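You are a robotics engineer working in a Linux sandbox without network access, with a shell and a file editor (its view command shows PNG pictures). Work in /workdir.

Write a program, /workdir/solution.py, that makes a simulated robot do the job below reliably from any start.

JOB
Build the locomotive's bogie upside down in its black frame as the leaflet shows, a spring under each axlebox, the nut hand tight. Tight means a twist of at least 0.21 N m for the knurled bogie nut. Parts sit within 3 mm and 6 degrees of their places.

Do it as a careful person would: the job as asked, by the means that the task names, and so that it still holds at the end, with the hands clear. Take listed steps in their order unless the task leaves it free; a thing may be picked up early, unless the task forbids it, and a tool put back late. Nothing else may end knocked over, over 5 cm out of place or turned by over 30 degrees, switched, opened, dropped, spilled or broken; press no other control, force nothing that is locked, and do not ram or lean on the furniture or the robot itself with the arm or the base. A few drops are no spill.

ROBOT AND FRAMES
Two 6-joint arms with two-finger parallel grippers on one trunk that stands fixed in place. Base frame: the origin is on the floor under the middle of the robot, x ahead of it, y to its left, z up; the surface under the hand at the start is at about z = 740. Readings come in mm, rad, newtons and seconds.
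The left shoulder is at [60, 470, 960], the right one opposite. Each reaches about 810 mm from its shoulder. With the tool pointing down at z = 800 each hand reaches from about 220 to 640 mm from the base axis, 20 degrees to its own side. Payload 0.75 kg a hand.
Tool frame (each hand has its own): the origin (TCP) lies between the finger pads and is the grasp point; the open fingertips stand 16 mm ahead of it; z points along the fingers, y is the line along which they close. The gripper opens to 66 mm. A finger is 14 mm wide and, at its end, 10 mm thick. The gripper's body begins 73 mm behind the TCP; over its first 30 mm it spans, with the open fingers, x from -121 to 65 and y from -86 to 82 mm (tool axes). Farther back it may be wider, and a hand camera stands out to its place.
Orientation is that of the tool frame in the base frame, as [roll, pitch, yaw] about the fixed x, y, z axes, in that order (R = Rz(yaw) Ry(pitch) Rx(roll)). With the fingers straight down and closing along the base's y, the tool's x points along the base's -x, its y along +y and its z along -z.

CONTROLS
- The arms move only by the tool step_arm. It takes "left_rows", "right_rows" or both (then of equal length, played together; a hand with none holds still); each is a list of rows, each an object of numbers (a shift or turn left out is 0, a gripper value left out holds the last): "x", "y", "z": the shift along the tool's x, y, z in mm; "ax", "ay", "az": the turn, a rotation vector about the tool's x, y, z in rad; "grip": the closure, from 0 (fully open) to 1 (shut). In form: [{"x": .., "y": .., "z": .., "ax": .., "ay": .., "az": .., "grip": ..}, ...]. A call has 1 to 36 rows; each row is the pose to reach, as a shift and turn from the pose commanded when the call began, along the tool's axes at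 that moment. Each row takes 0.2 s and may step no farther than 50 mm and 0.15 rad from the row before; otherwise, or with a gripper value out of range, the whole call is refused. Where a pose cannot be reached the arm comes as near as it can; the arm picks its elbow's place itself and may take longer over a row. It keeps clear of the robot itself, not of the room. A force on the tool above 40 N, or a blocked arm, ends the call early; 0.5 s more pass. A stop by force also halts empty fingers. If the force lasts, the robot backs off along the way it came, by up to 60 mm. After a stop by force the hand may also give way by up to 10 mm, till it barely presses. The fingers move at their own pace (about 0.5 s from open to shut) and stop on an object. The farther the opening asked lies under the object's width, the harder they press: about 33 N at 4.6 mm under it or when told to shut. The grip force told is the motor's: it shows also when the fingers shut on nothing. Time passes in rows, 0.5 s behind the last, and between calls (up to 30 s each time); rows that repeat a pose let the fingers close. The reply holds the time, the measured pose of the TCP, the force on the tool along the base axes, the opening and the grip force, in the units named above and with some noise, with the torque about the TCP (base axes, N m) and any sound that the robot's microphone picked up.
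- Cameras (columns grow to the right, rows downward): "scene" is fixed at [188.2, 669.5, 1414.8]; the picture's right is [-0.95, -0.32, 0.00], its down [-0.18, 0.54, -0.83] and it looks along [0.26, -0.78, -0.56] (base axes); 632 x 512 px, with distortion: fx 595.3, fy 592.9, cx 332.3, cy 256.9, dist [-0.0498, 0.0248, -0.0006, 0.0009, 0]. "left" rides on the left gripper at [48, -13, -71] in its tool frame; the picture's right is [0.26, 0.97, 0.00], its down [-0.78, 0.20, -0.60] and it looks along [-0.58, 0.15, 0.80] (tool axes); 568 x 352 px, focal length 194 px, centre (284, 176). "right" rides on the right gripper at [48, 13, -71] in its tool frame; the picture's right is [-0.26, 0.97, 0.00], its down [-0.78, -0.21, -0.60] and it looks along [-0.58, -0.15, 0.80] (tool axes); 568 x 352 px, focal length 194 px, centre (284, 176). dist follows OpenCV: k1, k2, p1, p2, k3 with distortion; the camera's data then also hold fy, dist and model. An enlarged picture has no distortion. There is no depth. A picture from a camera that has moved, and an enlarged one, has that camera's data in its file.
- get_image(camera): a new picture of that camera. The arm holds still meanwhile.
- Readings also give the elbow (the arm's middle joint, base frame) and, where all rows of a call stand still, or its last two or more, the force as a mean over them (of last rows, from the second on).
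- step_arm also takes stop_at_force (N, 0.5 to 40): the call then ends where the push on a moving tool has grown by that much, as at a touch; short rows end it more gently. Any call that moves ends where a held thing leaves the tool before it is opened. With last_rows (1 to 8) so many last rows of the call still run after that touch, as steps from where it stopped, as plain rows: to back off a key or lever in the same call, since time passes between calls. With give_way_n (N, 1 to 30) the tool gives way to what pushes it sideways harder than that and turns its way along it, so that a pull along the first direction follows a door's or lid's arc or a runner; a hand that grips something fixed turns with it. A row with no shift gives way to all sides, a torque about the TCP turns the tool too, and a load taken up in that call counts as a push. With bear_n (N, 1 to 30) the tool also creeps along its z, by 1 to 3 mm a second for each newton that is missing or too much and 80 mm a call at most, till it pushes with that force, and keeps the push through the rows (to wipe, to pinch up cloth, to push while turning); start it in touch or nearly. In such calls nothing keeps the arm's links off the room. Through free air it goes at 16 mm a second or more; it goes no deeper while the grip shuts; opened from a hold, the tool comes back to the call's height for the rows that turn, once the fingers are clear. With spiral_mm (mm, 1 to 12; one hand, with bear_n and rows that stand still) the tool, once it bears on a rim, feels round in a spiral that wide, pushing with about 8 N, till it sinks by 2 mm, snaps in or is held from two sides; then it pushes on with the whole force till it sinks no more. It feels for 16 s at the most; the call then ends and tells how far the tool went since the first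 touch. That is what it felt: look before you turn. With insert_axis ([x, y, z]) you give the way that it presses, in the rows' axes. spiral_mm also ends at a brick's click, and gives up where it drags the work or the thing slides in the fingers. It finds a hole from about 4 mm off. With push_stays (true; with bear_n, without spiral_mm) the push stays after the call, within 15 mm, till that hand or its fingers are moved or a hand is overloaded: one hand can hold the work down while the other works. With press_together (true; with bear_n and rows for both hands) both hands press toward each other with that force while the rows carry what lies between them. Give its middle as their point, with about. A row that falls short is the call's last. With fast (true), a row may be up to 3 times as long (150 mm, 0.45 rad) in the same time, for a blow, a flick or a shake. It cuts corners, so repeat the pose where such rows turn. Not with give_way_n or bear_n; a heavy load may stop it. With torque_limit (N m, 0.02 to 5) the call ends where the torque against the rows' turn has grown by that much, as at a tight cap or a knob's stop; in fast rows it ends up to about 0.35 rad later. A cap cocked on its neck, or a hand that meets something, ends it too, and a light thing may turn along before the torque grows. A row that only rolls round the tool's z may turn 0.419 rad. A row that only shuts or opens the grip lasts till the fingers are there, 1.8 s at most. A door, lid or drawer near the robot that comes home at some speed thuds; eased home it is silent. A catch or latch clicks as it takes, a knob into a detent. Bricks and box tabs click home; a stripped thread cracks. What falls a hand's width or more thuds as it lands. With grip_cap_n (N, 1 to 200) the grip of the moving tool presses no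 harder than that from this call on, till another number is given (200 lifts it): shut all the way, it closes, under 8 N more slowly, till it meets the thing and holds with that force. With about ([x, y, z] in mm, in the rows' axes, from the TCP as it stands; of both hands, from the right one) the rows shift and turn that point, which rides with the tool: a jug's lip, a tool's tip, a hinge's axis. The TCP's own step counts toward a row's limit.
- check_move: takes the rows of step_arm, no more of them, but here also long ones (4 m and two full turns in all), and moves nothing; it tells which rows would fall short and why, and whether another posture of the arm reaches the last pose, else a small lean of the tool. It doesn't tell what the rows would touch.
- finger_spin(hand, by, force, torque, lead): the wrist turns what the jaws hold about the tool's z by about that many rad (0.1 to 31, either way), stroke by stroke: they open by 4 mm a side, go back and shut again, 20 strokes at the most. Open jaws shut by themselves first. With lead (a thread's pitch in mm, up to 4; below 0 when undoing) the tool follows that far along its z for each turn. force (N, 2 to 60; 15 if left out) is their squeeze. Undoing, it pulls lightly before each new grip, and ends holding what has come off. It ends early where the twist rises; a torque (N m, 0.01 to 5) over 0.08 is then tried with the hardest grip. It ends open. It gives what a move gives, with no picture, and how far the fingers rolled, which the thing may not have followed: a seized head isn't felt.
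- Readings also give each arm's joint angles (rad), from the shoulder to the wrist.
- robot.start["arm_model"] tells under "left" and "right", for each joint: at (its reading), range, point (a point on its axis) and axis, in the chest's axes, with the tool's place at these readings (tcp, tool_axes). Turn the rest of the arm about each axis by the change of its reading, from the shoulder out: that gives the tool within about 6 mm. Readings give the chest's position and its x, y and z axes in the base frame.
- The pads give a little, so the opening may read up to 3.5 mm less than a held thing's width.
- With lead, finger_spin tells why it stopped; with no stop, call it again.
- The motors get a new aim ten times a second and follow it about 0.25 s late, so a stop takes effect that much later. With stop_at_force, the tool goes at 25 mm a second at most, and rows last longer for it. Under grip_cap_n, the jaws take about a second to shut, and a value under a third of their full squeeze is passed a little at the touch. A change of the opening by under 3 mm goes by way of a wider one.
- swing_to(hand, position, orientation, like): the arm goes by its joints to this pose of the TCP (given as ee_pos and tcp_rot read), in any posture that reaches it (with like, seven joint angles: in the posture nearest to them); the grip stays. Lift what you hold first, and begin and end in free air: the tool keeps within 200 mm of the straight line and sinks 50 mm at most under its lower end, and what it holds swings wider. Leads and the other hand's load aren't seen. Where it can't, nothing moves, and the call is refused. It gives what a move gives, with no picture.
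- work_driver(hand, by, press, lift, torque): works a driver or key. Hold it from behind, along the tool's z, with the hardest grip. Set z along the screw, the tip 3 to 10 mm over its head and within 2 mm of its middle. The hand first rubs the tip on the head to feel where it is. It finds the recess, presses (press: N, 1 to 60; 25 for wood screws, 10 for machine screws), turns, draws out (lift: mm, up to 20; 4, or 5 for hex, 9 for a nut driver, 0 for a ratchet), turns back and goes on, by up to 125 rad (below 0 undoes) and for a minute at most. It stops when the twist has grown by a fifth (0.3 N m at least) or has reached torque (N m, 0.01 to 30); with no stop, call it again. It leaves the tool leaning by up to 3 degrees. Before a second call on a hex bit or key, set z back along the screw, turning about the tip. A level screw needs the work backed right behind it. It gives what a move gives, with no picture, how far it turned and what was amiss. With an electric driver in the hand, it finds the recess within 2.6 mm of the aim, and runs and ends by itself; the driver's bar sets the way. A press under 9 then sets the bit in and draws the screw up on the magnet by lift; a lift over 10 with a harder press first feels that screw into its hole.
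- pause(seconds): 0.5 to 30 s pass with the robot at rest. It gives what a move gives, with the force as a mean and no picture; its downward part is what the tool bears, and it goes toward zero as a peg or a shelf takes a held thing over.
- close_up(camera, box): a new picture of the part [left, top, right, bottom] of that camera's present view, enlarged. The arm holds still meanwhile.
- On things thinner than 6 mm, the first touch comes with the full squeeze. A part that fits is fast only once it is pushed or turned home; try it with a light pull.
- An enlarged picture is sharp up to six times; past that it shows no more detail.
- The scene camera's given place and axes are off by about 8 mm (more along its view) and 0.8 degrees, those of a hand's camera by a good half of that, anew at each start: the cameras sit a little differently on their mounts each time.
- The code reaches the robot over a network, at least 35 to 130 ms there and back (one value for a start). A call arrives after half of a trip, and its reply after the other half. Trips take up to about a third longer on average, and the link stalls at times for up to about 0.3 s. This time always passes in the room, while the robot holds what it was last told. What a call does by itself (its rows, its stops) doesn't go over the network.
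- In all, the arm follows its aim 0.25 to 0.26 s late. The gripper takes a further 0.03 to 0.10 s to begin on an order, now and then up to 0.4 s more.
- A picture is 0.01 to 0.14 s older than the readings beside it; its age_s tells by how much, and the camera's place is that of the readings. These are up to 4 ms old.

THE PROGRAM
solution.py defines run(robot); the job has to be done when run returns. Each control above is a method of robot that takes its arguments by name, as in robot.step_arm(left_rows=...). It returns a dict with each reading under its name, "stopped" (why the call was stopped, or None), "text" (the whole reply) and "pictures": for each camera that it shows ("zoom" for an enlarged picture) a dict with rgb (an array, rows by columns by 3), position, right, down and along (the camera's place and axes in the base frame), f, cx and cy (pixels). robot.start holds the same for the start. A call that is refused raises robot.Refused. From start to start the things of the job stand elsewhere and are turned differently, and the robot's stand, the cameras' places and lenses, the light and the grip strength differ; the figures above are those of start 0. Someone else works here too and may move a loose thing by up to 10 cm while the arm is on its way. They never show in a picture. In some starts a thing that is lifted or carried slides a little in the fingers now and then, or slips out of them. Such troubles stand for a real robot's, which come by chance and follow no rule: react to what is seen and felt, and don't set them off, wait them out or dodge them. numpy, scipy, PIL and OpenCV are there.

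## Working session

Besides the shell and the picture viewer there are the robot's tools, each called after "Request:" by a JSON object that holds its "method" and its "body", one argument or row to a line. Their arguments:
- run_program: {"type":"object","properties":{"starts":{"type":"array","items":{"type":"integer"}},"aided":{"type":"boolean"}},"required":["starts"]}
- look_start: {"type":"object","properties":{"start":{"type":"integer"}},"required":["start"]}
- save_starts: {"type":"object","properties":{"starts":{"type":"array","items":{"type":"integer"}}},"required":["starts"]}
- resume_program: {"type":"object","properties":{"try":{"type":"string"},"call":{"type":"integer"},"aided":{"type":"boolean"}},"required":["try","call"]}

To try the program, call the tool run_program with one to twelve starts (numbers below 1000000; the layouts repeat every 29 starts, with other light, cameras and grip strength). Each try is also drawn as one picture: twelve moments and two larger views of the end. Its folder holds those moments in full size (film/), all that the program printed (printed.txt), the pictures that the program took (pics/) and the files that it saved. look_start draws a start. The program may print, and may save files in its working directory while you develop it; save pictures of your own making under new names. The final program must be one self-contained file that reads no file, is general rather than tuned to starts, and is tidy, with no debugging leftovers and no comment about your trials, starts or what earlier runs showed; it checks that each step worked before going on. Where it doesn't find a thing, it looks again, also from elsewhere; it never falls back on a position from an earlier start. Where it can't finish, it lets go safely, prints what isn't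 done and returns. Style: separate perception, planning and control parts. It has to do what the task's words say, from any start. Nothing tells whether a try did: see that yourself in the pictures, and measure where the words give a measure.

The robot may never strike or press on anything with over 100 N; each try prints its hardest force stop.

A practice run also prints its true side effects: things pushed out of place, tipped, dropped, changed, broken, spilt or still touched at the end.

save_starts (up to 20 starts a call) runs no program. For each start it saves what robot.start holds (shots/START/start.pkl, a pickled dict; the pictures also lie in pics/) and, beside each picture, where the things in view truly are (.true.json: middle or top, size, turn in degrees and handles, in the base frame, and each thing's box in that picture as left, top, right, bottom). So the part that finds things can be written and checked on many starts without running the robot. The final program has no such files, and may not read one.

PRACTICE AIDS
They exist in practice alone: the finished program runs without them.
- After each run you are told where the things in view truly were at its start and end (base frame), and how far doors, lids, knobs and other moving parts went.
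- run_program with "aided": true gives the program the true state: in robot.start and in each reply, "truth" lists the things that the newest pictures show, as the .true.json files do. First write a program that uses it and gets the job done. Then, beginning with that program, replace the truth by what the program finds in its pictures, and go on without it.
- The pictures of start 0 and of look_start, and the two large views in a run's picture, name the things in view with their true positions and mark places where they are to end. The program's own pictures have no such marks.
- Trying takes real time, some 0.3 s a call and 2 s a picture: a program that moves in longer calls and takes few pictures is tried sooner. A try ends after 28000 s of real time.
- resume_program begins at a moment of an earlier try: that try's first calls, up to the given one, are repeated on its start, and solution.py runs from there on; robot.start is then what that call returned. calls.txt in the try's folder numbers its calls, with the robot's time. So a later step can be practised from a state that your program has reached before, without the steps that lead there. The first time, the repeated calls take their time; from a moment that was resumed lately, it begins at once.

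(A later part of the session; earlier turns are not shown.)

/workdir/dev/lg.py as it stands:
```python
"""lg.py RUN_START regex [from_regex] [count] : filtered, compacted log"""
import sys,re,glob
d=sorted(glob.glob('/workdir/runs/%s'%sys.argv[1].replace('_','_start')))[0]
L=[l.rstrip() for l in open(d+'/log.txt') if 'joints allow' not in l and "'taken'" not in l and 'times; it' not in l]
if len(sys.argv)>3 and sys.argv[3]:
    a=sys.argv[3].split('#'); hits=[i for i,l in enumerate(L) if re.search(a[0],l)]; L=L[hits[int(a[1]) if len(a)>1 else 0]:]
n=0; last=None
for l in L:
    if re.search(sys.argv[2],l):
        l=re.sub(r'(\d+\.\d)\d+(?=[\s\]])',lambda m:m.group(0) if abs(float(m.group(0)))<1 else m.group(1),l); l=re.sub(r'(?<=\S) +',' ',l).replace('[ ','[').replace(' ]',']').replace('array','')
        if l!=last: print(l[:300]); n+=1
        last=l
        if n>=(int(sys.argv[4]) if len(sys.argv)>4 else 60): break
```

```bash
cd /workdir && grep -B32 -A40 "UNSEATED" runs/051_start8/log.txt | grep -v "rows\|ease\|heave" | cut -c1-170; python3 dev/lg.py 051_2 'PLAN|held|frame|BARRED|down|SEATED|LOST|stock' 'LOST keep' 30 | cut -c1-170
```

```text
  down 8.98
    view 163 f 194
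  frame 0.68 1085 [-0.82  0.82 -0.03 -0.56  0.35  0.22] z 742.9
    view 164 f 418
  SEATED wheel set 0.41 507 [-1.11 -3.05  0.38  3.51 -1.16 -0.38] true [ 572.01 -393.64  790.  ] tilt 101 in frame [-59.44   1.72  50.  ]
    view 165 f 194
  frame 0.67 1028 [ 0.39  0.01 -0.63  0.22  0.12 -0.07] z 742.27
    view 166 f 415
  SEATED wheel set 0.26 523 [ 0.35 -0.28  3.48 -0.31  0.1  -0.11] true [ 572.01 -393.64  790.  ] tilt 101 in frame [-59.44   1.72  50.  ]
    view 167 f 194
  frame 0.71 961 [-0.19  0.15 -0.1  -0.44 -0.14 -0.01] z 742.17
    view 168 f 414
  SEATED wheel set 0.3 499 [ 0.2   0.48 -1.71 -0.24  0.08  0.78] true [ 572.01 -393.64  790.  ] tilt 101 in frame [-59.44   1.72  50.  ]
  UNSEATED
LOST wheel set [ 569.44 -393.95  784.26]
    view 169 f 194
    view 170 f 480
    view 171 f 194
    view 172 f 409
    view 173 f 194
    view 174 f 395
    view 175 f 194
    view 176 f 435
    view 177 f 194
    view 178 f 468
stock [('keep plate', array([527.6 , -50.81, 764.1 ]), 0.74), ('washer', array([389.03, -45.45, 761.92]), 0.94), ('nut', array([ 578.5 , -270.67,  749.02]), 0.87), ('whee
PLAN wheel set right table  [ 566.99 -395.35  788.61] [ 400. -192.  779.] cost 0.50 lean [1.04 7.5 ] 13.0 27.0 22.0 [0. 0. 6.] t 1189.9 cpu 246.9
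    view 179 f 315
  sight 0.58 False [ 568.78 -395.8   791.27] [ 1.79 -0.44  2.67] true [ 572.01 -393.64  790.  ] tilt 101 in frame [-59.44   1.72  50.  ]
  adapt [ 1.79 -0.44  2.67  0.24 -0.08 -0.03] [0.06] 41.12
  grip -0.26 12.2 13.0 [-0.15  0.04 -0.46  0.01  0.47 -0.25]
    view 180 f 211
  held 0.6 347 [ 0.6  -0.04  0.22  0.01 -0.98 -0.1 ] true-fit [-2.49  0.04  0.73] tilt 103/1
LOST keep plate [607.2 -201.6 885.2]
stock [('wheel set', ([548.33, 171.22, 791.5]), 0.68), ('wheel set', ([549.57, 65.91, 791.4]), 0.65), ('nut', ([484.45, -127.09, 759.]), 0.88), ('axlebox', ([644.9 , 156.
PLAN wheel set left table [548.3 171.2 791.5] [416. 112. 788.6] cost 2.3 lean [27.1 22.5] 13.0 27.0 22.0 [0. 0. 6.] t 774.3 cpu 202.6
  held 0.54 271 [3.0 0.08 -3.4 -0.04 0.23 -0.1] true-fit [0.31 0.67 0.99] tilt 25/1
PLAN axlebox left table askew [644.9 156.7 750.9] [432. -16. 761.] cost 4.4 lean [30.0 30.] 33.6 47.6 42.6 [0. 0. 19.] t 955.6 cpu 211.0
PLAN axlebox left table askew [647.4 153.6 751.0] [432. -16. 761.] cost 4.7 lean [30.1 30.] 37.2 45.2 46.2 [-2.5 -0. 19.] t 964.4 cpu 220.3
PLAN axlebox right seat [432.4 -14.2 761.] [463.2 -265.3 779.4] cost 0.92 lean [7.5 7.5] 18.6 32.6 27.6 [0. 0. 11.] t 913.9 cpu 222.9
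  held 0.52 568 [-0.53 -0.01 0.62 -0.07 -0.43 -0.28] true-fit [-0.9 1.0 0.06] tilt 0/0
  frame 0.76 705 [0.19 -5.6 0.81 0.35 -0.43 -3.8] z 741.18
  held 0.53 569 [0.07 -0.03 0.03 0.11 0.27 -0.] true-fit [-0.9 1.2 0.37] tilt 0/0
  frame 0.76 670 [-0.23 -0.18 0.56 -0.13 -0.12 -0.25] z 741.73
  down 0.94
  frame 0.77 676 [0.11 1.1 -0.79 -0.01 0.38 0.28] z 740.94
  SEATED axlebox 0.6 371 [0.49 0.05 -1.1 -0.08 -0.96 -0.09] true [462.9 -266.9 779.] tilt 0 in frame [-59.4 -29.9 39.]
PLAN keep plate right table [540.4 -151.4 764.3] [624. -448. 744.] cost 1.0 lean [20.5 0.] 44.0 58.0 53.0 [0. 0. 13.] t 1065.4 cpu 232.7
  sight 0.65 False [540.0 -150.0 761.6] [-0.41 1.3 -2.7] true [540.8 -150.2 760.] tilt 28 in frame [31.2 77.1 20.]
  held 0.72 532 [0.59 -0.05 0.8 2.5 5.2 0.98] true-fit [-2.0 0.29 -0.47] tilt 7/6
PLAN wheel set right seat [416.7 111.6 788.6] [576.8 -224.0 791.0] cost 4.8 lean [46.9 33.4] 13.0 27.0 22.0 [0. 0. 6.] t 1116.7 cpu 250.5
  frame 0.75 895 [1.5 -0.72 -0.42 0.3 0.38 0.18] z 740.53
  held 0.54 378 [1.2 -0.19 -0.05 0.01 3.4 0.05] true-fit [-2.0 0.46 -0.2] tilt 12/3
  frame 0.77 441 [-0.09 0.39 -0.79 0.09 0.02 0.08] z 739.73
  held 0.53 379 [-0.04 -0.06 0.05 0.02 -0.02 0.07] true-fit [-0.78 0.92 -0.11] tilt 12/1
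  frame 0.78 421 [0.05 0.03 0.05 -0.01 -0.07 0.06] z 739.79
  BARRED 40.55
  held 0.49 360 [0.11 -0.46 -1.0 0.11 2.1 0.36] true-fit [-1.3 1.3 0.16] tilt 13/2
  frame 0.79 403 [-0.04 0.23 0.04 0.03 -0.01 -0.04] z 739.83
  held 0.47 360 [-0.24 0.33 0.19 -0.09 -0.08 -0.23] true-fit [-1.3 1.0 0.1] tilt 12/1
  frame 0.79 343 [-0.23 -0.18 0.25 -0.01 0.1 0.] z 740.08
  held 0.49 360 [0.22 -0.31 -0.05 0.12 0.09 0.31] true-fit [-1.0 1.6 0.42] tilt 13/0
  frame 0.8 378 [0.22 0.27 -0.26 0.01 -0.05 -0.] z 739.82
```

```bash
cd /workdir; wc -l src/*.py
```

```text
   236 src/a_geom.py
   188 src/b_shapes.py
   217 src/c_vision.py
   101 src/d_calib.py
   357 src/d_scene.py
   170 src/d_stock.py
   104 src/e_kin.py
   180 src/f_room.py
   433 src/f_task.py
   225 src/g_arm.py
   220 src/h_eyes.py
   429 src/i_job.py
  2860 total
```

```bash
cd /workdir; cat src/d_scene.py
```

```text
# ======================================================================================
# Perception: the table, and the parts on it
# ======================================================================================

GRID_LOW, CELL = vec(120.0, -760.0), 2.0
GRID = np.dstack(np.meshgrid(np.arange(GRID_LOW[0], 940, CELL), np.arange(GRID_LOW[1], 640, CELL), indexing="ij"))


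def at(grid, points):
    """The values of a map of the table under the points."""
    cells = ((np.asarray(points)[..., :2] - GRID_LOW) / CELL + 0.5).astype(np.int32)
    return grid[np.clip(cells[..., 0], 0, grid.shape[0] - 1), np.clip(cells[..., 1], 0, grid.shape[1] - 1)]


def disc(radius):
    return cv2.getStructuringElement(cv2.MORPH_ELLIPSE, (2 * round(radius) + 1,) * 2)


def patches(mask, least):
    """The connected patches of the mask that have at least so many cells: their mask and middles."""
    _, labels, stats, middles = cv2.connectedComponentsWithStats(mask.astype(np.uint8))
    large = [index for index in np.argsort(-stats[:, cv2.CC_STAT_AREA])
             if index and stats[index, cv2.CC_STAT_AREA] >= least]
    return np.isin(labels, large), middles[large]


def closed(mask, radius):
    return cv2.morphologyEx(mask.astype(np.uint8), cv2.MORPH_CLOSE, disc(radius)) > 0


def silhouettes(view, bodies, margin=0):
    """The pixels that the bodies (shape, pose) cover, widened by margin pixels."""
    mask = np.zeros(view.rgb.shape[:2], np.uint8)
    for shape, place in bodies:
        for hull in shape.hulls:
            points = apply(place, hull)
            points = points[view.local(points)[:, 2] > 1]
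            if len(points) > 2:
                cv2.fillConvexPoly(mask, cv2.convexHull(view.project(points).round().astype(np.int32)), 1)
    return cv2.dilate(mask, disc(margin)) > 0


def own_fingers(view):
    return [(fingers(round(view.gap)), view.tool)]


HOLDERS = {WASHER: (WASHER_REST, 4.0), KEEP_PLATE: (KEEP_PLATE_REST, 30.0)}


class Ground:
    """The table top as many wide views show it: the board, bare wood, and what stands about."""

    LEAFLET_SLOPE, LEAFLET_TOP, OTHER_PARTS_TOP, CLOTH_TOP = 2.1, 280.0, 122.0, 78.0

    def __init__(self, board, views):
        self.board = board
        self.outside = outside = self.beyond_board(GRID)
        red, green, blue = np.moveaxis(self.mosaic(views), -1, 0)
        wood = patches((red - blue > 0.4) & (red - green > 0.15) & (green > -0.15), 3000 / CELL ** 2)[0]
        table = cv2.morphologyEx(wood.astype(np.uint8), cv2.MORPH_CLOSE, np.ones((1, round(400 / CELL) + 1)))
        paper = patches((blue > 0.35) & (red - blue < 0.45) & (outside > 12), 12000 / CELL ** 2)[0]
        depth = np.cumsum(np.maximum.accumulate(closed(paper, 14 / CELL), 0), 0) * CELL
        self.clutter = np.minimum(self.LEAFLET_SLOPE * depth + 10, self.LEAFLET_TOP) * (depth > 0)
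        greenish = (red - green < 0.09) & (green > -0.3) & (outside > 30) & (depth == 0)
        cloth = closed(patches(greenish & (green - blue > 0.15), 4000 / CELL ** 2)[0], 20 / CELL)
        mat = patches(greenish & (np.abs(green - blue) < 0.1) & ~cloth, 400 / CELL ** 2)[0]
        other_board = np.zeros(mat.shape, np.uint8)
        for outline in cv2.findContours(closed(mat, 25 / CELL).astype(np.uint8), cv2.RETR_EXTERNAL, cv2.CHAIN_APPROX_NONE)[0]:
            if cv2.contourArea(outline) > 8000 / CELL ** 2:
                cv2.fillConvexPoly(other_board, cv2.boxPoints(cv2.minAreaRect(outline)).astype(np.int32), 1)
        self.clutter = np.max([self.clutter, self.CLOTH_TOP * cloth, BOARD_HEIGHT * cv2.dilate(other_board, disc(3)),
                               self.OTHER_PARTS_TOP * cv2.erode(other_board, disc(18 / CELL))], 0)
        self.canopy = cv2.dilate(np.where(self.clutter > 0, TABLE + self.clutter, 0).astype(np.float32), disc(4 / CELL))
        self.open = (np.maximum.accumulate(table, 0) > 0) & (self.clutter == 0)
        self.room = cv2.distanceTransform(self.open.astype(np.uint8), cv2.DIST_L2, 3) * CELL
        bare = GRID[wood & (outside > 10) & (outside < 50)][::20]
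        bare = np.c_[bare, np.full(len(bare), TABLE)]
        self.wood = {side: np.median(np.vstack([view.sample(view.chroma(), view.project(bare)[None])[0][view.sees(bare)]
                                                for view in views if view.side == side]), 0)
                     for side in {view.side for view in views}}

    def mosaic(self, views):
        """The median colour of each spot of the table, as a log ratio to the colour of the mat."""
        points = np.dstack([GRID[::2, ::2], np.full(GRID[::2, ::2].shape[:2], TABLE + 4)])
        on_mat, layers = self.beyond_board(points) < -15, []
        for view in views:
            pixels = view.project(points)
            clear = np.pad(~silhouettes(view, own_fingers(view), 8)[2:-2, 2:-2], 2).astype(np.float32)
            seen, tone = view.sample(clear, pixels) > 0.9, view.sample(view.tone, pixels)
            if (seen & on_mat).sum() > 800:
                layers.append(np.where(seen[..., None], tone - np.median(tone[seen & on_mat], 0), np.inf))
        layers = np.sort(layers, 0)
        middle = np.take_along_axis(layers, np.isfinite(layers).sum(0, keepdims=True) // 2, 0)[0]
        return cv2.resize(np.nan_to_num(middle, posinf=-2), GRID.shape[1::-1], interpolation=cv2.INTER_NEAREST)

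    def pixels_of(self, material, view):
        """Which pixels show the material, by their colour against that of the table."""
        red, yellow = np.moveaxis(view.chroma() - self.wood[view.side], -1, 0)
        if material == "bronze":
            return (red > np.where(silhouettes(view, [(BOARD, self.board)]), -0.13, 0.035)) & (np.abs(yellow - red) < 0.16)
        return {"steel": (yellow < -0.14) & (red > -0.28) & (red < 0.1) & (view.rgb[..., 1] > 55),
                "brass": (yellow - red > 0.12) & (red > -0.2) & (yellow > 0) | (view.rgb[..., 1] > 235),
                "red": red - yellow > 0.55,
                "green": (yellow - red > 0.7) & (red < -0.4)}[material]

    def beyond_board(self, points):
        """How far outside the board's outline the points lie (below zero: on it)."""
        return (np.abs((points[..., :2] - self.board[:2, 3]) @ self.board[:2, :2]) - BOARD_HALF).max(-1)

    def level(self, points):
        return TABLE + BOARD_HEIGHT * (self.beyond_board(points) < 0)

    def downhill(self, point):
        """The outward direction of the board's nearest edge."""
        local = apply(inverse(self.board), point)[:2]
        axis = np.argmax(np.abs(local) - BOARD_HALF)
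        return self.board[:3, axis] * np.sign(local[axis])

    def float_of(self, shape, place):
        """How high the shape hangs over the table and the board."""
        points = apply(place, shape.vertices)
        return float((points[:, 2] - self.level(points)).min())

    def sunk(self, shape, place):
        """How deep the shape reaches into the board."""
        points = apply(place, shape.vertices)
        return float(np.minimum(-self.beyond_board(points), TABLE + BOARD_HEIGHT - points[:, 2]).max())

    def lay(self, kind, place, eye):
        """The pose moved along the line of sight till the part lies on its holder, the board or the table."""
        ray, points = unit(place[:3, 3] - eye), apply(place, kind.shape.vertices)

        def at_height(height):
            return shifted(place, ray * (TABLE + height - points[:, 2].min()) / min(ray[2], -0.2))

        if kind in HOLDERS:
            middle, reach = HOLDERS[kind]
            held = at_height(middle[2] + kind.shape.low[2])
            if norm((held[:3, 3] - apply(self.board, middle))[:2]) < reach:
                return held
        table, board = at_height(0), at_height(BOARD_HEIGHT)
        leaning = kind.rest_of(place)[2] > rad(14)
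        if self.beyond_board(board[:3, 3]) > 1.5:
            return table
        if self.sunk(kind.shape, table) > 3 + 4 * leaning:
            return board
        return table if leaning or place[2, 3] < board[2, 3] - 2 else board

    def wheel_set_rests(self, place, eye):
        """Where a wheel set that shows at this pose may be: on a stand, the board, the table or both."""
        ray = place[:3, 3] - eye
        level = levelled(WHEEL_SET, place)
        stands = [self.board @ pose(middle, rot_y(HALF / 2)) for middle in WHEEL_SET_RESTS]
        return [stand for stand in stands if norm((stand - place)[:3, 3]) < 35 and abs(stand[:3, 2] @ place[:3, 2]) > 0.95] + [
            shifted(start, ray * (TABLE + height - place[2, 3]) / ray[2]) for start, height in ((level, 39), (place, 44), (level, 49))]

    def is_even(self, kind, place):
        """Whether nothing under the part could tilt it."""
        middle, radius = place[:3, 3], kind.shape.radius
        return abs(self.beyond_board(middle)) > radius + 2 and FIXTURES.distance([apply(inverse(self.board), middle)])[0] > radius


class Part:
    """One thing on the table, with its latest fit."""

    def __init__(self, kind, fit):
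        self.kind, self.pose, self.score = kind, fit.pose, fit.score
        self.seat, self.misses = None, 0

    @property
    def margin(self):
        return self.score - SURE[self.kind]

    @property
    def body(self):
        return self.kind.shape, self.pose

    @property
    def middle(self):
        return self.pose[:3, 3]

    @property
    def box(self):
        return apply(self.pose, self.kind.shape.box_corners + 6 * np.sign(self.kind.shape.box_corners))

    @property
    def surroundings(self):
        reach = 1.3 * self.kind.shape.radius + 14
        return self.middle + corners((-reach, -reach, 0), (reach, reach, 0))


LYING_FLAT, LEANING = spread((15, 15, 0.1), (0.003, 0.003, 0.3)), spread((15, 15, 0.3), 0.25)
ANY_POSE = spread((15, 15, 1), 0.25)


def levelled(kind, place):
    up = place[:3, :3] @ kind.rest_of(place)[1]
    return pose(place[:3, 3], swing(up, EZ) @ place[:3, :3])


def fit_lying(kind, place, view, ground):
    """Fit the part as lying flat, or as leaning where the ground and the picture speak for that."""
    shape = kind.shape
    if kind is WHEEL_SET:
        return max((fit_edges(shape, start, [view], ANY_POSE, (5, 4, 3, 3, 2, 2))
                    for start in ground.wheel_set_rests(place, view.eye)), key=lambda fit: fit.score)
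    flat = Fit(levelled(kind, place), 0.0, 0)
    for reaches in ((5, 4), (3, 2, 2)):
        flat = fit_edges(shape, ground.lay(kind, flat.pose, view.eye), [view], LYING_FLAT, reaches)
    flat.flat = True
    if kind is FRAME or ground.is_even(kind, flat.pose):
        return flat
    leaning = Fit(place, 0.0, 0)
    for reaches in ((5, 4), (3, 3), (2, 2)):
        leaning = fit_edges(shape, ground.lay(kind, leaning.pose, view.eye), [view], LEANING, reaches)
    return leaning if leaning.score > flat.score + 0.05 and kind.rest_of(leaning.pose)[2] > rad(4) else flat


def best_slides(shape, guesses, view, reach, count):
    """The guesses that the view bears out best, when each may be off by reach (mm)."""
    pixels = reach * view.scale_at(guesses[0][:3, 3])
    slid = [slide_search(shape, guess, view, pixels, 120) for guess in guesses]
    usual = np.percentile([fit.count for fit in slid], 80) + 1
    return sorted(slid, key=lambda fit: -fit.score * min(1.0, fit.count / usual) ** 0.5)[:count]


def find_large(kind, view, ground, explained):
    """Fits of a frame, wheel set or keep plate at the unexplained patches of its colour."""
    least, height, anchors, score, count = {FRAME: (90, 18, (0 * EX, 88 * EX, -88 * EX), 0.62, 900),
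                                            WHEEL_SET: (45, 45, (47 * EZ, -47 * EZ), 0.5, 550),
                                            KEEP_PLATE: (600, 22, (0 * EX,), 0.68, 700)}[kind]
    axes = [kind.lying(kind.rests[0][0], yaw) for yaw in np.arange(0, HALF, rad(9))]
    for pixel in patches(closed(ground.pixels_of(kind.material, view) & ~explained, 1), least)[1][:8]:
        spot = view.on_level(pixel, TABLE + height)
        if at(ground.open, spot) and norm(spot - view.eye) < 520 and ground.beyond_board(spot) < 420:
            slid = best_slides(kind.shape, [pose(spot - a @ anchor, a) for a in axes for anchor in anchors], view, 25, 2)
            fit = max((fit_lying(kind, guess.pose, view, ground) for guess in slid), key=lambda fit: fit.score)
            if fit.score > score and fit.count > count:
                yield fit


def spots_of(kind, view, ground, explained):
    """Places on the table where the view shows an island of the kind's material, of about its size."""
    scale = view.scale_at(view.on_level(view.size / 2, TABLE))
    mask, size = ground.pixels_of(kind.material, view), 0.42 * kind.shape.radius * scale
    expanse = patches(mask, 12 * (kind.shape.radius * scale) ** 2)[0] if kind.material == "steel" else np.zeros_like(mask)
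    mask = (mask & ~explained).astype(np.float32)
    density = cv2.GaussianBlur(mask * ~expanse, (0, 0), size) - 1.3 * cv2.blur(mask, (round(11 * size),) * 2)
    spots = []
    while density.max() > 0.2:
        v, u = np.unravel_index(density.argmax(), density.shape)
        cv2.circle(density, (int(u), int(v)), round(3 * size), 0, -1)
        spot = view.on_level(vec(u, v), TABLE + 14)
        if at(ground.open, spot) and ground.beyond_board(spot) < 380:
            spots.append(spot)
    return spots


def ribbing(place, view):
    """How much of the shading along a spring at this pose is that of its coils, from 0 to 1."""
    eye = apply(inverse(place), view.eye)
    around, along = np.meshgrid(math.atan2(eye[1], eye[0]) + np.linspace(-0.9, 0.9, 13), np.linspace(-1.5, 1.5, 36))
    points = np.dstack([5.5 * np.cos(around), 5.5 * np.sin(around), COIL_PITCH * along])
    tone = view.sample(view.tone, view.project(apply(place, points))).mean(2)
    tone -= tone.mean(0)
    return abs(np.mean(tone * np.exp(1j * (WHOLE * along - around)))) * math.sqrt(2 / (np.mean(tone ** 2) + 0.02 ** 2))


def climb(measure, place, sizes=(2.0, 2.0, 1.0, 1.0, 0.5)):
    """The pose near by, shifted and turned on the table, that the measure rates highest."""
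    steps, best = np.diag((1.0, 1.0, 0, 0, 0, 0.06))[[0, 1, 5]], measure(place)
    for size in sizes:
        for step in size * steps:
            for trial in (nudged(place, step), nudged(place, -step)):
                value = measure(trial)
                if value > best:
                    place, best = trial, value
                    break
    return Fit(place, best, 0)


class Scrutiny:
    """Weighs the ways in which a small part may lie near a spot, by its edges and its colour."""

    def __init__(self, kind, view, spot, ground, bodies):
        self.kind, self.spot, self.ground, self.eye = kind, spot, ground, view.eye
        size, view = kind.shape.radius, view.screened([body for body in bodies if body[0] is not RIM])
        self.coarse, self.fine = view.cut(spot, 2 * size + 8, size / 36), view.cut(spot, 2 * size + 8, size / 64)
        self.explained = silhouettes(self.fine, bodies + own_fingers(view), 1)
        self.mask = closed(ground.pixels_of(kind.material, self.fine), 0.8 * self.fine.scale_at(spot))

    def overlap(self, place):
        """How well the part's outline and the pixels of its material agree, from 0 to 1."""
        inside, scale = silhouettes(self.fine, [(self.kind.shape, place)]), self.fine.scale_at(place[:3, 3])
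        apart = cv2.distanceTransform((~inside).astype(np.uint8), cv2.DIST_L2, 3) / scale
        stray = (apart > 0.6) & (apart < 4) & self.mask & ~self.explained
        shown = inside & (self.mask | ~self.explained)
        return float((self.mask & inside).sum() / (shown.sum() + stray.sum() + 0.2 * (inside & ~shown).sum() + 1))

    def judged(self, guess):
        """The fit that starts from the guess."""
        kind, guess = self.kind, self.ground.lay(self.kind, guess, self.eye)
        if kind is SPRING and kind.rest_of(guess)[0]:
            return self.lying_spring(guess)
        fit = fit_lying(kind, fit_edges(kind.shape, guess, [self.coarse], LEANING, (4, 3)).pose, self.fine, self.ground)
        fit.score *= min(1.0, fit.count / (0.6 * len(kind.shape.outline(apply(inverse(fit.pose), self.eye))[0])))
        if kind is SPRING and abs(fit.pose[:3, 2] @ unit(self.eye - fit.pose[:3, 3])) < 0.7:
            fit.score = min(fit.score, ribbing(fit.pose, self.fine))
        fit.parts = fit.score, self.overlap(fit.pose)  # DEV
        fit.score = math.sqrt(fit.score * self.overlap(fit.pose))
        return fit

    def lying_spring(self, guess):
        """A spring on its side has a ragged outline; its coils tell more."""
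        guess = self.ground.lay(SPRING, climb(self.overlap, levelled(SPRING, guess), (2.0, 2.0)).pose, self.eye)
        guess = max((nudged(guess, yaw * np.eye(6)[5]) for yaw in np.arange(0, HALF, rad(12))), key=lambda p: ribbing(p, self.fine))
        if ribbing(guess, self.fine) < 0.3:
            return Fit(guess, 0.0, 0)
        fit = climb(lambda place: math.sqrt(ribbing(place, self.fine) * self.overlap(place)), guess)
        fit.pose, fit.flat = self.ground.lay(SPRING, fit.pose, self.eye), True
        return fit

    def guesses(self, rests, tilts):
        """The few poses in these rests, tilted over the board's edge, that the edges bear out best."""
        kind, hinge = self.kind, np.cross(EZ, self.ground.downhill(self.spot))
        places = [self.ground.lay(kind, pose(self.spot, turn(tilt * hinge) @ kind.lying(up, yaw)), self.eye)
                  for tilt in tilts for up, span in rests for yaw in np.arange(0, span + 0.01, rad(12.5))]
        count = 1 if kind is SPRING and rests[0][1] else 3
        return [slid.pose for slid in best_slides(kind.shape, places, self.coarse, 0.6 * kind.shape.radius + 3, count)]


def recognise(kind, view, spot, ground, bodies, known=None):
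    """The likeliest pose of a small part near the spot.

    A pose that was known before, and the usual ways of lying, win over others that fit as well.
    """
    def merit(fit):
        familiar = known is not None and norm(difference(aligned(kind, fit.pose, known), known)[3:]) < rad(12)
        return fit.score + 0.02 * fit.flat + 0.04 * familiar - 0.05 * (kind.rest_of(fit.pose)[0] > 1) - 0.002 * fit.pose[2, 3]

    scrutiny, size = Scrutiny(kind, view, spot, ground, bodies), kind.shape.radius
    on_edge = abs(ground.beyond_board(spot)) < size + 10
    rounds = [(kind.rests[:1], (0,))] + [(kind.rests[:1], (0.3, 0.55, 0.8))] * int(on_edge) + [(kind.rests[1:], (0,))]
    fits = [Fit(pose(spot), 0.0, 0)]
    if known is not None:
        fits += map(scrutiny.judged, (known, best_slides(kind.shape, [known], scrutiny.coarse, 0.6 * size, 1)[0].pose))
    for rests, tilts in rounds:
        if rests and not any(fit.flat and fit.score > 0.85 for fit in fits):
            fits += map(scrutiny.judged, scrutiny.guesses(rests, tilts))
    best = max(fits, key=merit)
    ray = best.pose[:3, 3] - view.eye
    for rise in (-BOARD_HEIGHT, BOARD_HEIGHT) if on_edge else ():
        other = ground.lay(kind, shifted(best.pose, ray * rise / ray[2]), view.eye)
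        if abs(other[2, 3] - best.pose[2, 3]) > BOARD_HEIGHT / 2:
            return max(best, scrutiny.judged(other), key=merit)
    return best
```

```bash
cd /workdir; cat src/d_stock.py
```

```text
# ======================================================================================
# Perception: keeping track of the parts
# ======================================================================================

SURE = {FRAME: 0.55, WHEEL_SET: 0.45, KEEP_PLATE: 0.55, SPRING: 0.66, AXLEBOX: 0.62, WASHER: 0.74, NUT: 0.66}
DOUBTFUL = 0.45
FRAME_NEARBY = spread((8, 8, 3), (0.012, 0.012, 0.08))


def turned_spread(axes, shift, angle):
    """Like spread, with the deviations given along the axes."""
    both = np.kron(np.eye(2), axes[:3, :3])
    return both @ spread(shift, angle) @ both.T


class Stock:
    """The parts as last seen, and the spots that may be parts."""

    def __init__(self, ground):
        self.ground, self.parts, self.doubts = ground, [], []

    def of(self, kind):
        return [part for part in self.parts if part.kind is kind]

    @property
    def frame(self):
        return self.of(FRAME)[0]

    def loose(self):
        return [part for part in self.parts if part.seat is None and part.kind is not FRAME]

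    def riders(self):
        return [part for part in self.parts if part.seat and part.kind is not SPRING]

    def in_frame(self, part):
        return any(np.all(np.abs(apply(inverse(frame.pose), part.middle)[:2]) < FRAME.shape.high[:2] - 2) for frame in self.of(FRAME))

    def missing(self):
        return [kind for kind in (*LARGE, WASHER, NUT, AXLEBOX, SPRING) if len(self.of(kind)) < kind.count]

    def room(self, *without):
        return Room(self.ground, [part.body for part in self.parts if part not in without])

    def bodies(self, *without):
        return self.room(*without).bodies + [(RIM, self.ground.board)]

    def move_frame(self, place):
        self.frame.pose = place
        for part in self.parts:
            if part.seat:
                part.pose = place @ part.seat.pose

    def note(self, kind, fit):
        """Take a fit for a part if it is good and no better one stands in its place, else for a doubt."""
        part = Part(kind, fit)
        rivals = [other for other in self.parts if other.kind.shape.distance([apply(inverse(other.pose), part.middle)])[0] < 2.5]
        if fit.score < DOUBTFUL or any(other.kind in LARGE or other.seat or other.margin >= part.margin for other in rivals):
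            return
        if part.margin < 0:
            self.doubts.append(part)
        else:
            self.parts = [other for other in self.parts if other not in rivals] + [part]

    def add_large(self, view, more_views=()):
        """Note the large parts that the view shows; the other views tell how high a wheel set lies."""
        for kind in LARGE:
            if kind in self.missing():
                explained = silhouettes(view, own_fingers(view) + [part.body for part in self.parts], 4)
                for fit in find_large(kind, view, self.ground, explained):
                    if kind in self.missing() and all(norm(part.middle - fit.pose[:3, 3]) > 45 for part in self.of(kind)):
                        if kind is WHEEL_SET and more_views:
                            fit.pose = self.triangulate(fit.pose, view.eye, more_views)
                        self.parts.append(Part(kind, fit))

    def triangulate(self, place, eye, views):
        """The pose of a wheel set that suits all the views best."""
        views = [view.screened(self.room().bodies) for view in views if view.sees(place[None, :3, 3], 40)[0]]
        fits = [fit_edges(WHEEL_SET.shape, start, views[::1 + len(views) // 6], ANY_POSE, (5, 3, 2, 2))
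                for start in self.ground.wheel_set_rests(place, eye)]
        log("large", [(round(fit.score, 2), fit.pose[:3, 3] - place[:3, 3]) for fit in fits])  # DEV
        return max(fits, key=lambda fit: fit.score).pose

    def spots(self, kind, view):
        """Where the view shows what may be another part of the kind."""
        margin = 2 * view.scale_at(view.on_level(view.size / 2, TABLE))
        return spots_of(kind, view, self.ground, silhouettes(view, self.bodies() + own_fingers(view), margin))

    def refit(self, part, view):
        """The fit of a loose part near where it was last seen."""
        if self.in_frame(part):
            return self.fit_seated(part, view)
        if part.kind in SMALL:
            return recognise(part.kind, view, part.middle, self.ground, self.bodies(part), part.pose)
        view, shape = view.screened(self.room(part).bodies), part.kind.shape
        starts = (part.pose, slide_search(shape, part.pose, view, 20 * view.scale_at(part.middle)).pose)
        starts = [fit_edges(shape, start, [view], spread((15, 15, 4), 0.15), (14, 10, 7)).pose for start in starts]
        return max((fit_lying(part.kind, start, view, self.ground) for start in starts), key=lambda fit: fit.score)

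    def hunt_frame(self, view):
        """The fit of the frame after it has been moved."""
        frame = self.frame
        guesses = [flat_pose(*frame.middle[:2] + (x, y), yaw_of(frame.pose) + yaw)
                   for x in (-70, 0, 70) for y in (-70, 0, 70) for yaw in np.radians(np.arange(-84, 85, 8))]
        guesses = [guess for guess in guesses if view.sees(guess[None, :3, 3] + 30 * EZ, 20)[0]] or [frame.pose]
        fits, before = [], frame.pose
        for slid in best_slides(FRAME.shape, guesses, view.screened([part.body for part in self.loose()]), 42, 4):
            self.move_frame(self.ground.lay(FRAME, slid.pose, view.eye))
            fits.append(self.refit_frame([view]))
        self.move_frame(before)
        return max(fits, key=lambda fit: fit.score * (fit.count > 300))

    def refit_frame(self, views):
        """The fit of the frame near where it was last seen; the first view is a wide one."""
        frame = self.frame
        wide = views[0].screened([part.body for part in self.loose()], 2.0).screened([part.body for part in self.riders()])
        expected = flat_pose(*frame.middle[:2], yaw_of(frame.pose))
        fit = fit_edges(FRAME.shape, frame.pose, [wide], FRAME_NEARBY, (7, 5, 3, 2), expected)
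        if fit.score < SURE[FRAME] + 0.1:
            slid = slide_search(FRAME.shape, frame.pose, wide, 25 * wide.scale_at(frame.middle)).pose
            fit = max(fit, fit_edges(FRAME.shape, slid, [wide], FRAME_NEARBY, (14, 10, 7, 5, 3, 2), expected), key=lambda fit: fit.score)
        fit.pose = self.fit_bogie(fit.pose, views, (4, 3, 3)).pose
        return fit

    def fit_bogie(self, start, views, reaches):
        """The fit of the frame together with the parts that show in it."""
        whole = Group([(FRAME.shape, np.eye(4))] + [(part.kind.shape, part.seat.pose) for part in self.riders()])
        views = [view.screened([part.body for part in self.loose()], 3.0) for view in views]
        return fit_edges(whole, start, views, FRAME_NEARBY, reaches, flat_pose(*self.frame.middle[:2], yaw_of(self.frame.pose)))

    def fit_seated(self, part, view):
        """The fit of a part near where it should sit."""
        view, shape = view.screened(self.room(part).bodies), part.kind.shape
        fit = fit_edges(shape, part.pose, [view], spread(3, 0.1), (10, 7, 5, 3, 3, 2))
        slid = slide_search(shape, part.pose, view, 6 * view.scale_at(part.middle)).pose
        farther = fit_edges(shape, slid, [view], spread(4, 0.1), (10, 7, 5, 3, 3, 2), part.pose)
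        fit = farther if farther.score > fit.score + 0.08 else fit
        fit.pose = aligned(part.kind, fit.pose, part.pose)
        return fit


def slips_of(kind):
    """How a held part may be off its grasp: along the tool's x and z, and by a swing (degrees).

    A spring's picture does not tell its distance well enough to allow for both shifts at once.
    """
    if kind is SPRING:
        return np.array([(x, 0, 0) for x in np.arange(-2.5, 2.1, 0.25)] + [(0, z, 0) for z in np.arange(2.75, 7.1, 0.25)])
    swings = np.arange(-20, 21, 2 if kind in LARGE else 4)
    return np.stack(np.meshgrid(np.arange(-6, 6.1, 0.5), np.arange(-3, 8.1, 0.5), swings), -1).reshape(-1, 3)


def fit_held(kind, view, grasp):
    """The fit of the part between the fingers, where it may have slid or swung from the given grasp."""
    expected, pad, slips = view.tool @ inverse(grasp), min(inverse(grasp)[2, 3], TIP - 4) * EZ, slips_of(kind)
    changes = np.tile(np.eye(4), (len(slips), 1, 1))
    changes[:, :3, :3] = Rotation.from_euler("y", slips[:, 2:], degrees=True).as_matrix()
    changes[:, :3, 3] = pad - changes[:, :3, :3] @ pad + slips[:, :2] @ np.array([EX, EZ])
    changes, unlikely = grasp @ changes @ inverse(grasp), 0.015 * np.linalg.norm(slips / (1.5, 2.5, 6 if kind in LARGE else 1.3), axis=1)
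    view = view.cut(expected[:3, 3], 2.5 * kind.shape.radius + 12, 0.15)
    merit, fits = edge_support(kind.shape, expected, view, changes) - unlikely, []
    prior = turned_spread(view.tool, (1.0, 0.4, 0.3 if kind is SPRING else 0.7), (0.02, 0.05 if kind in LARGE else 0.015, 0.02))
    for _ in range(4):
        best = merit.argmax()
        fit = fit_edges(kind.shape, expected @ changes[best], [view], prior, (3, 3, 2, 2))
        fits.append((fit.score - unlikely[best], fit))
        merit[(np.abs(slips - slips[best]) < (1.2, 2.2, 6)).all(1)] = -1
    fit = max(fits, key=lambda entry: entry[0])[1]
    fit.pose = aligned(kind, fit.pose, expected)
    return fit
```

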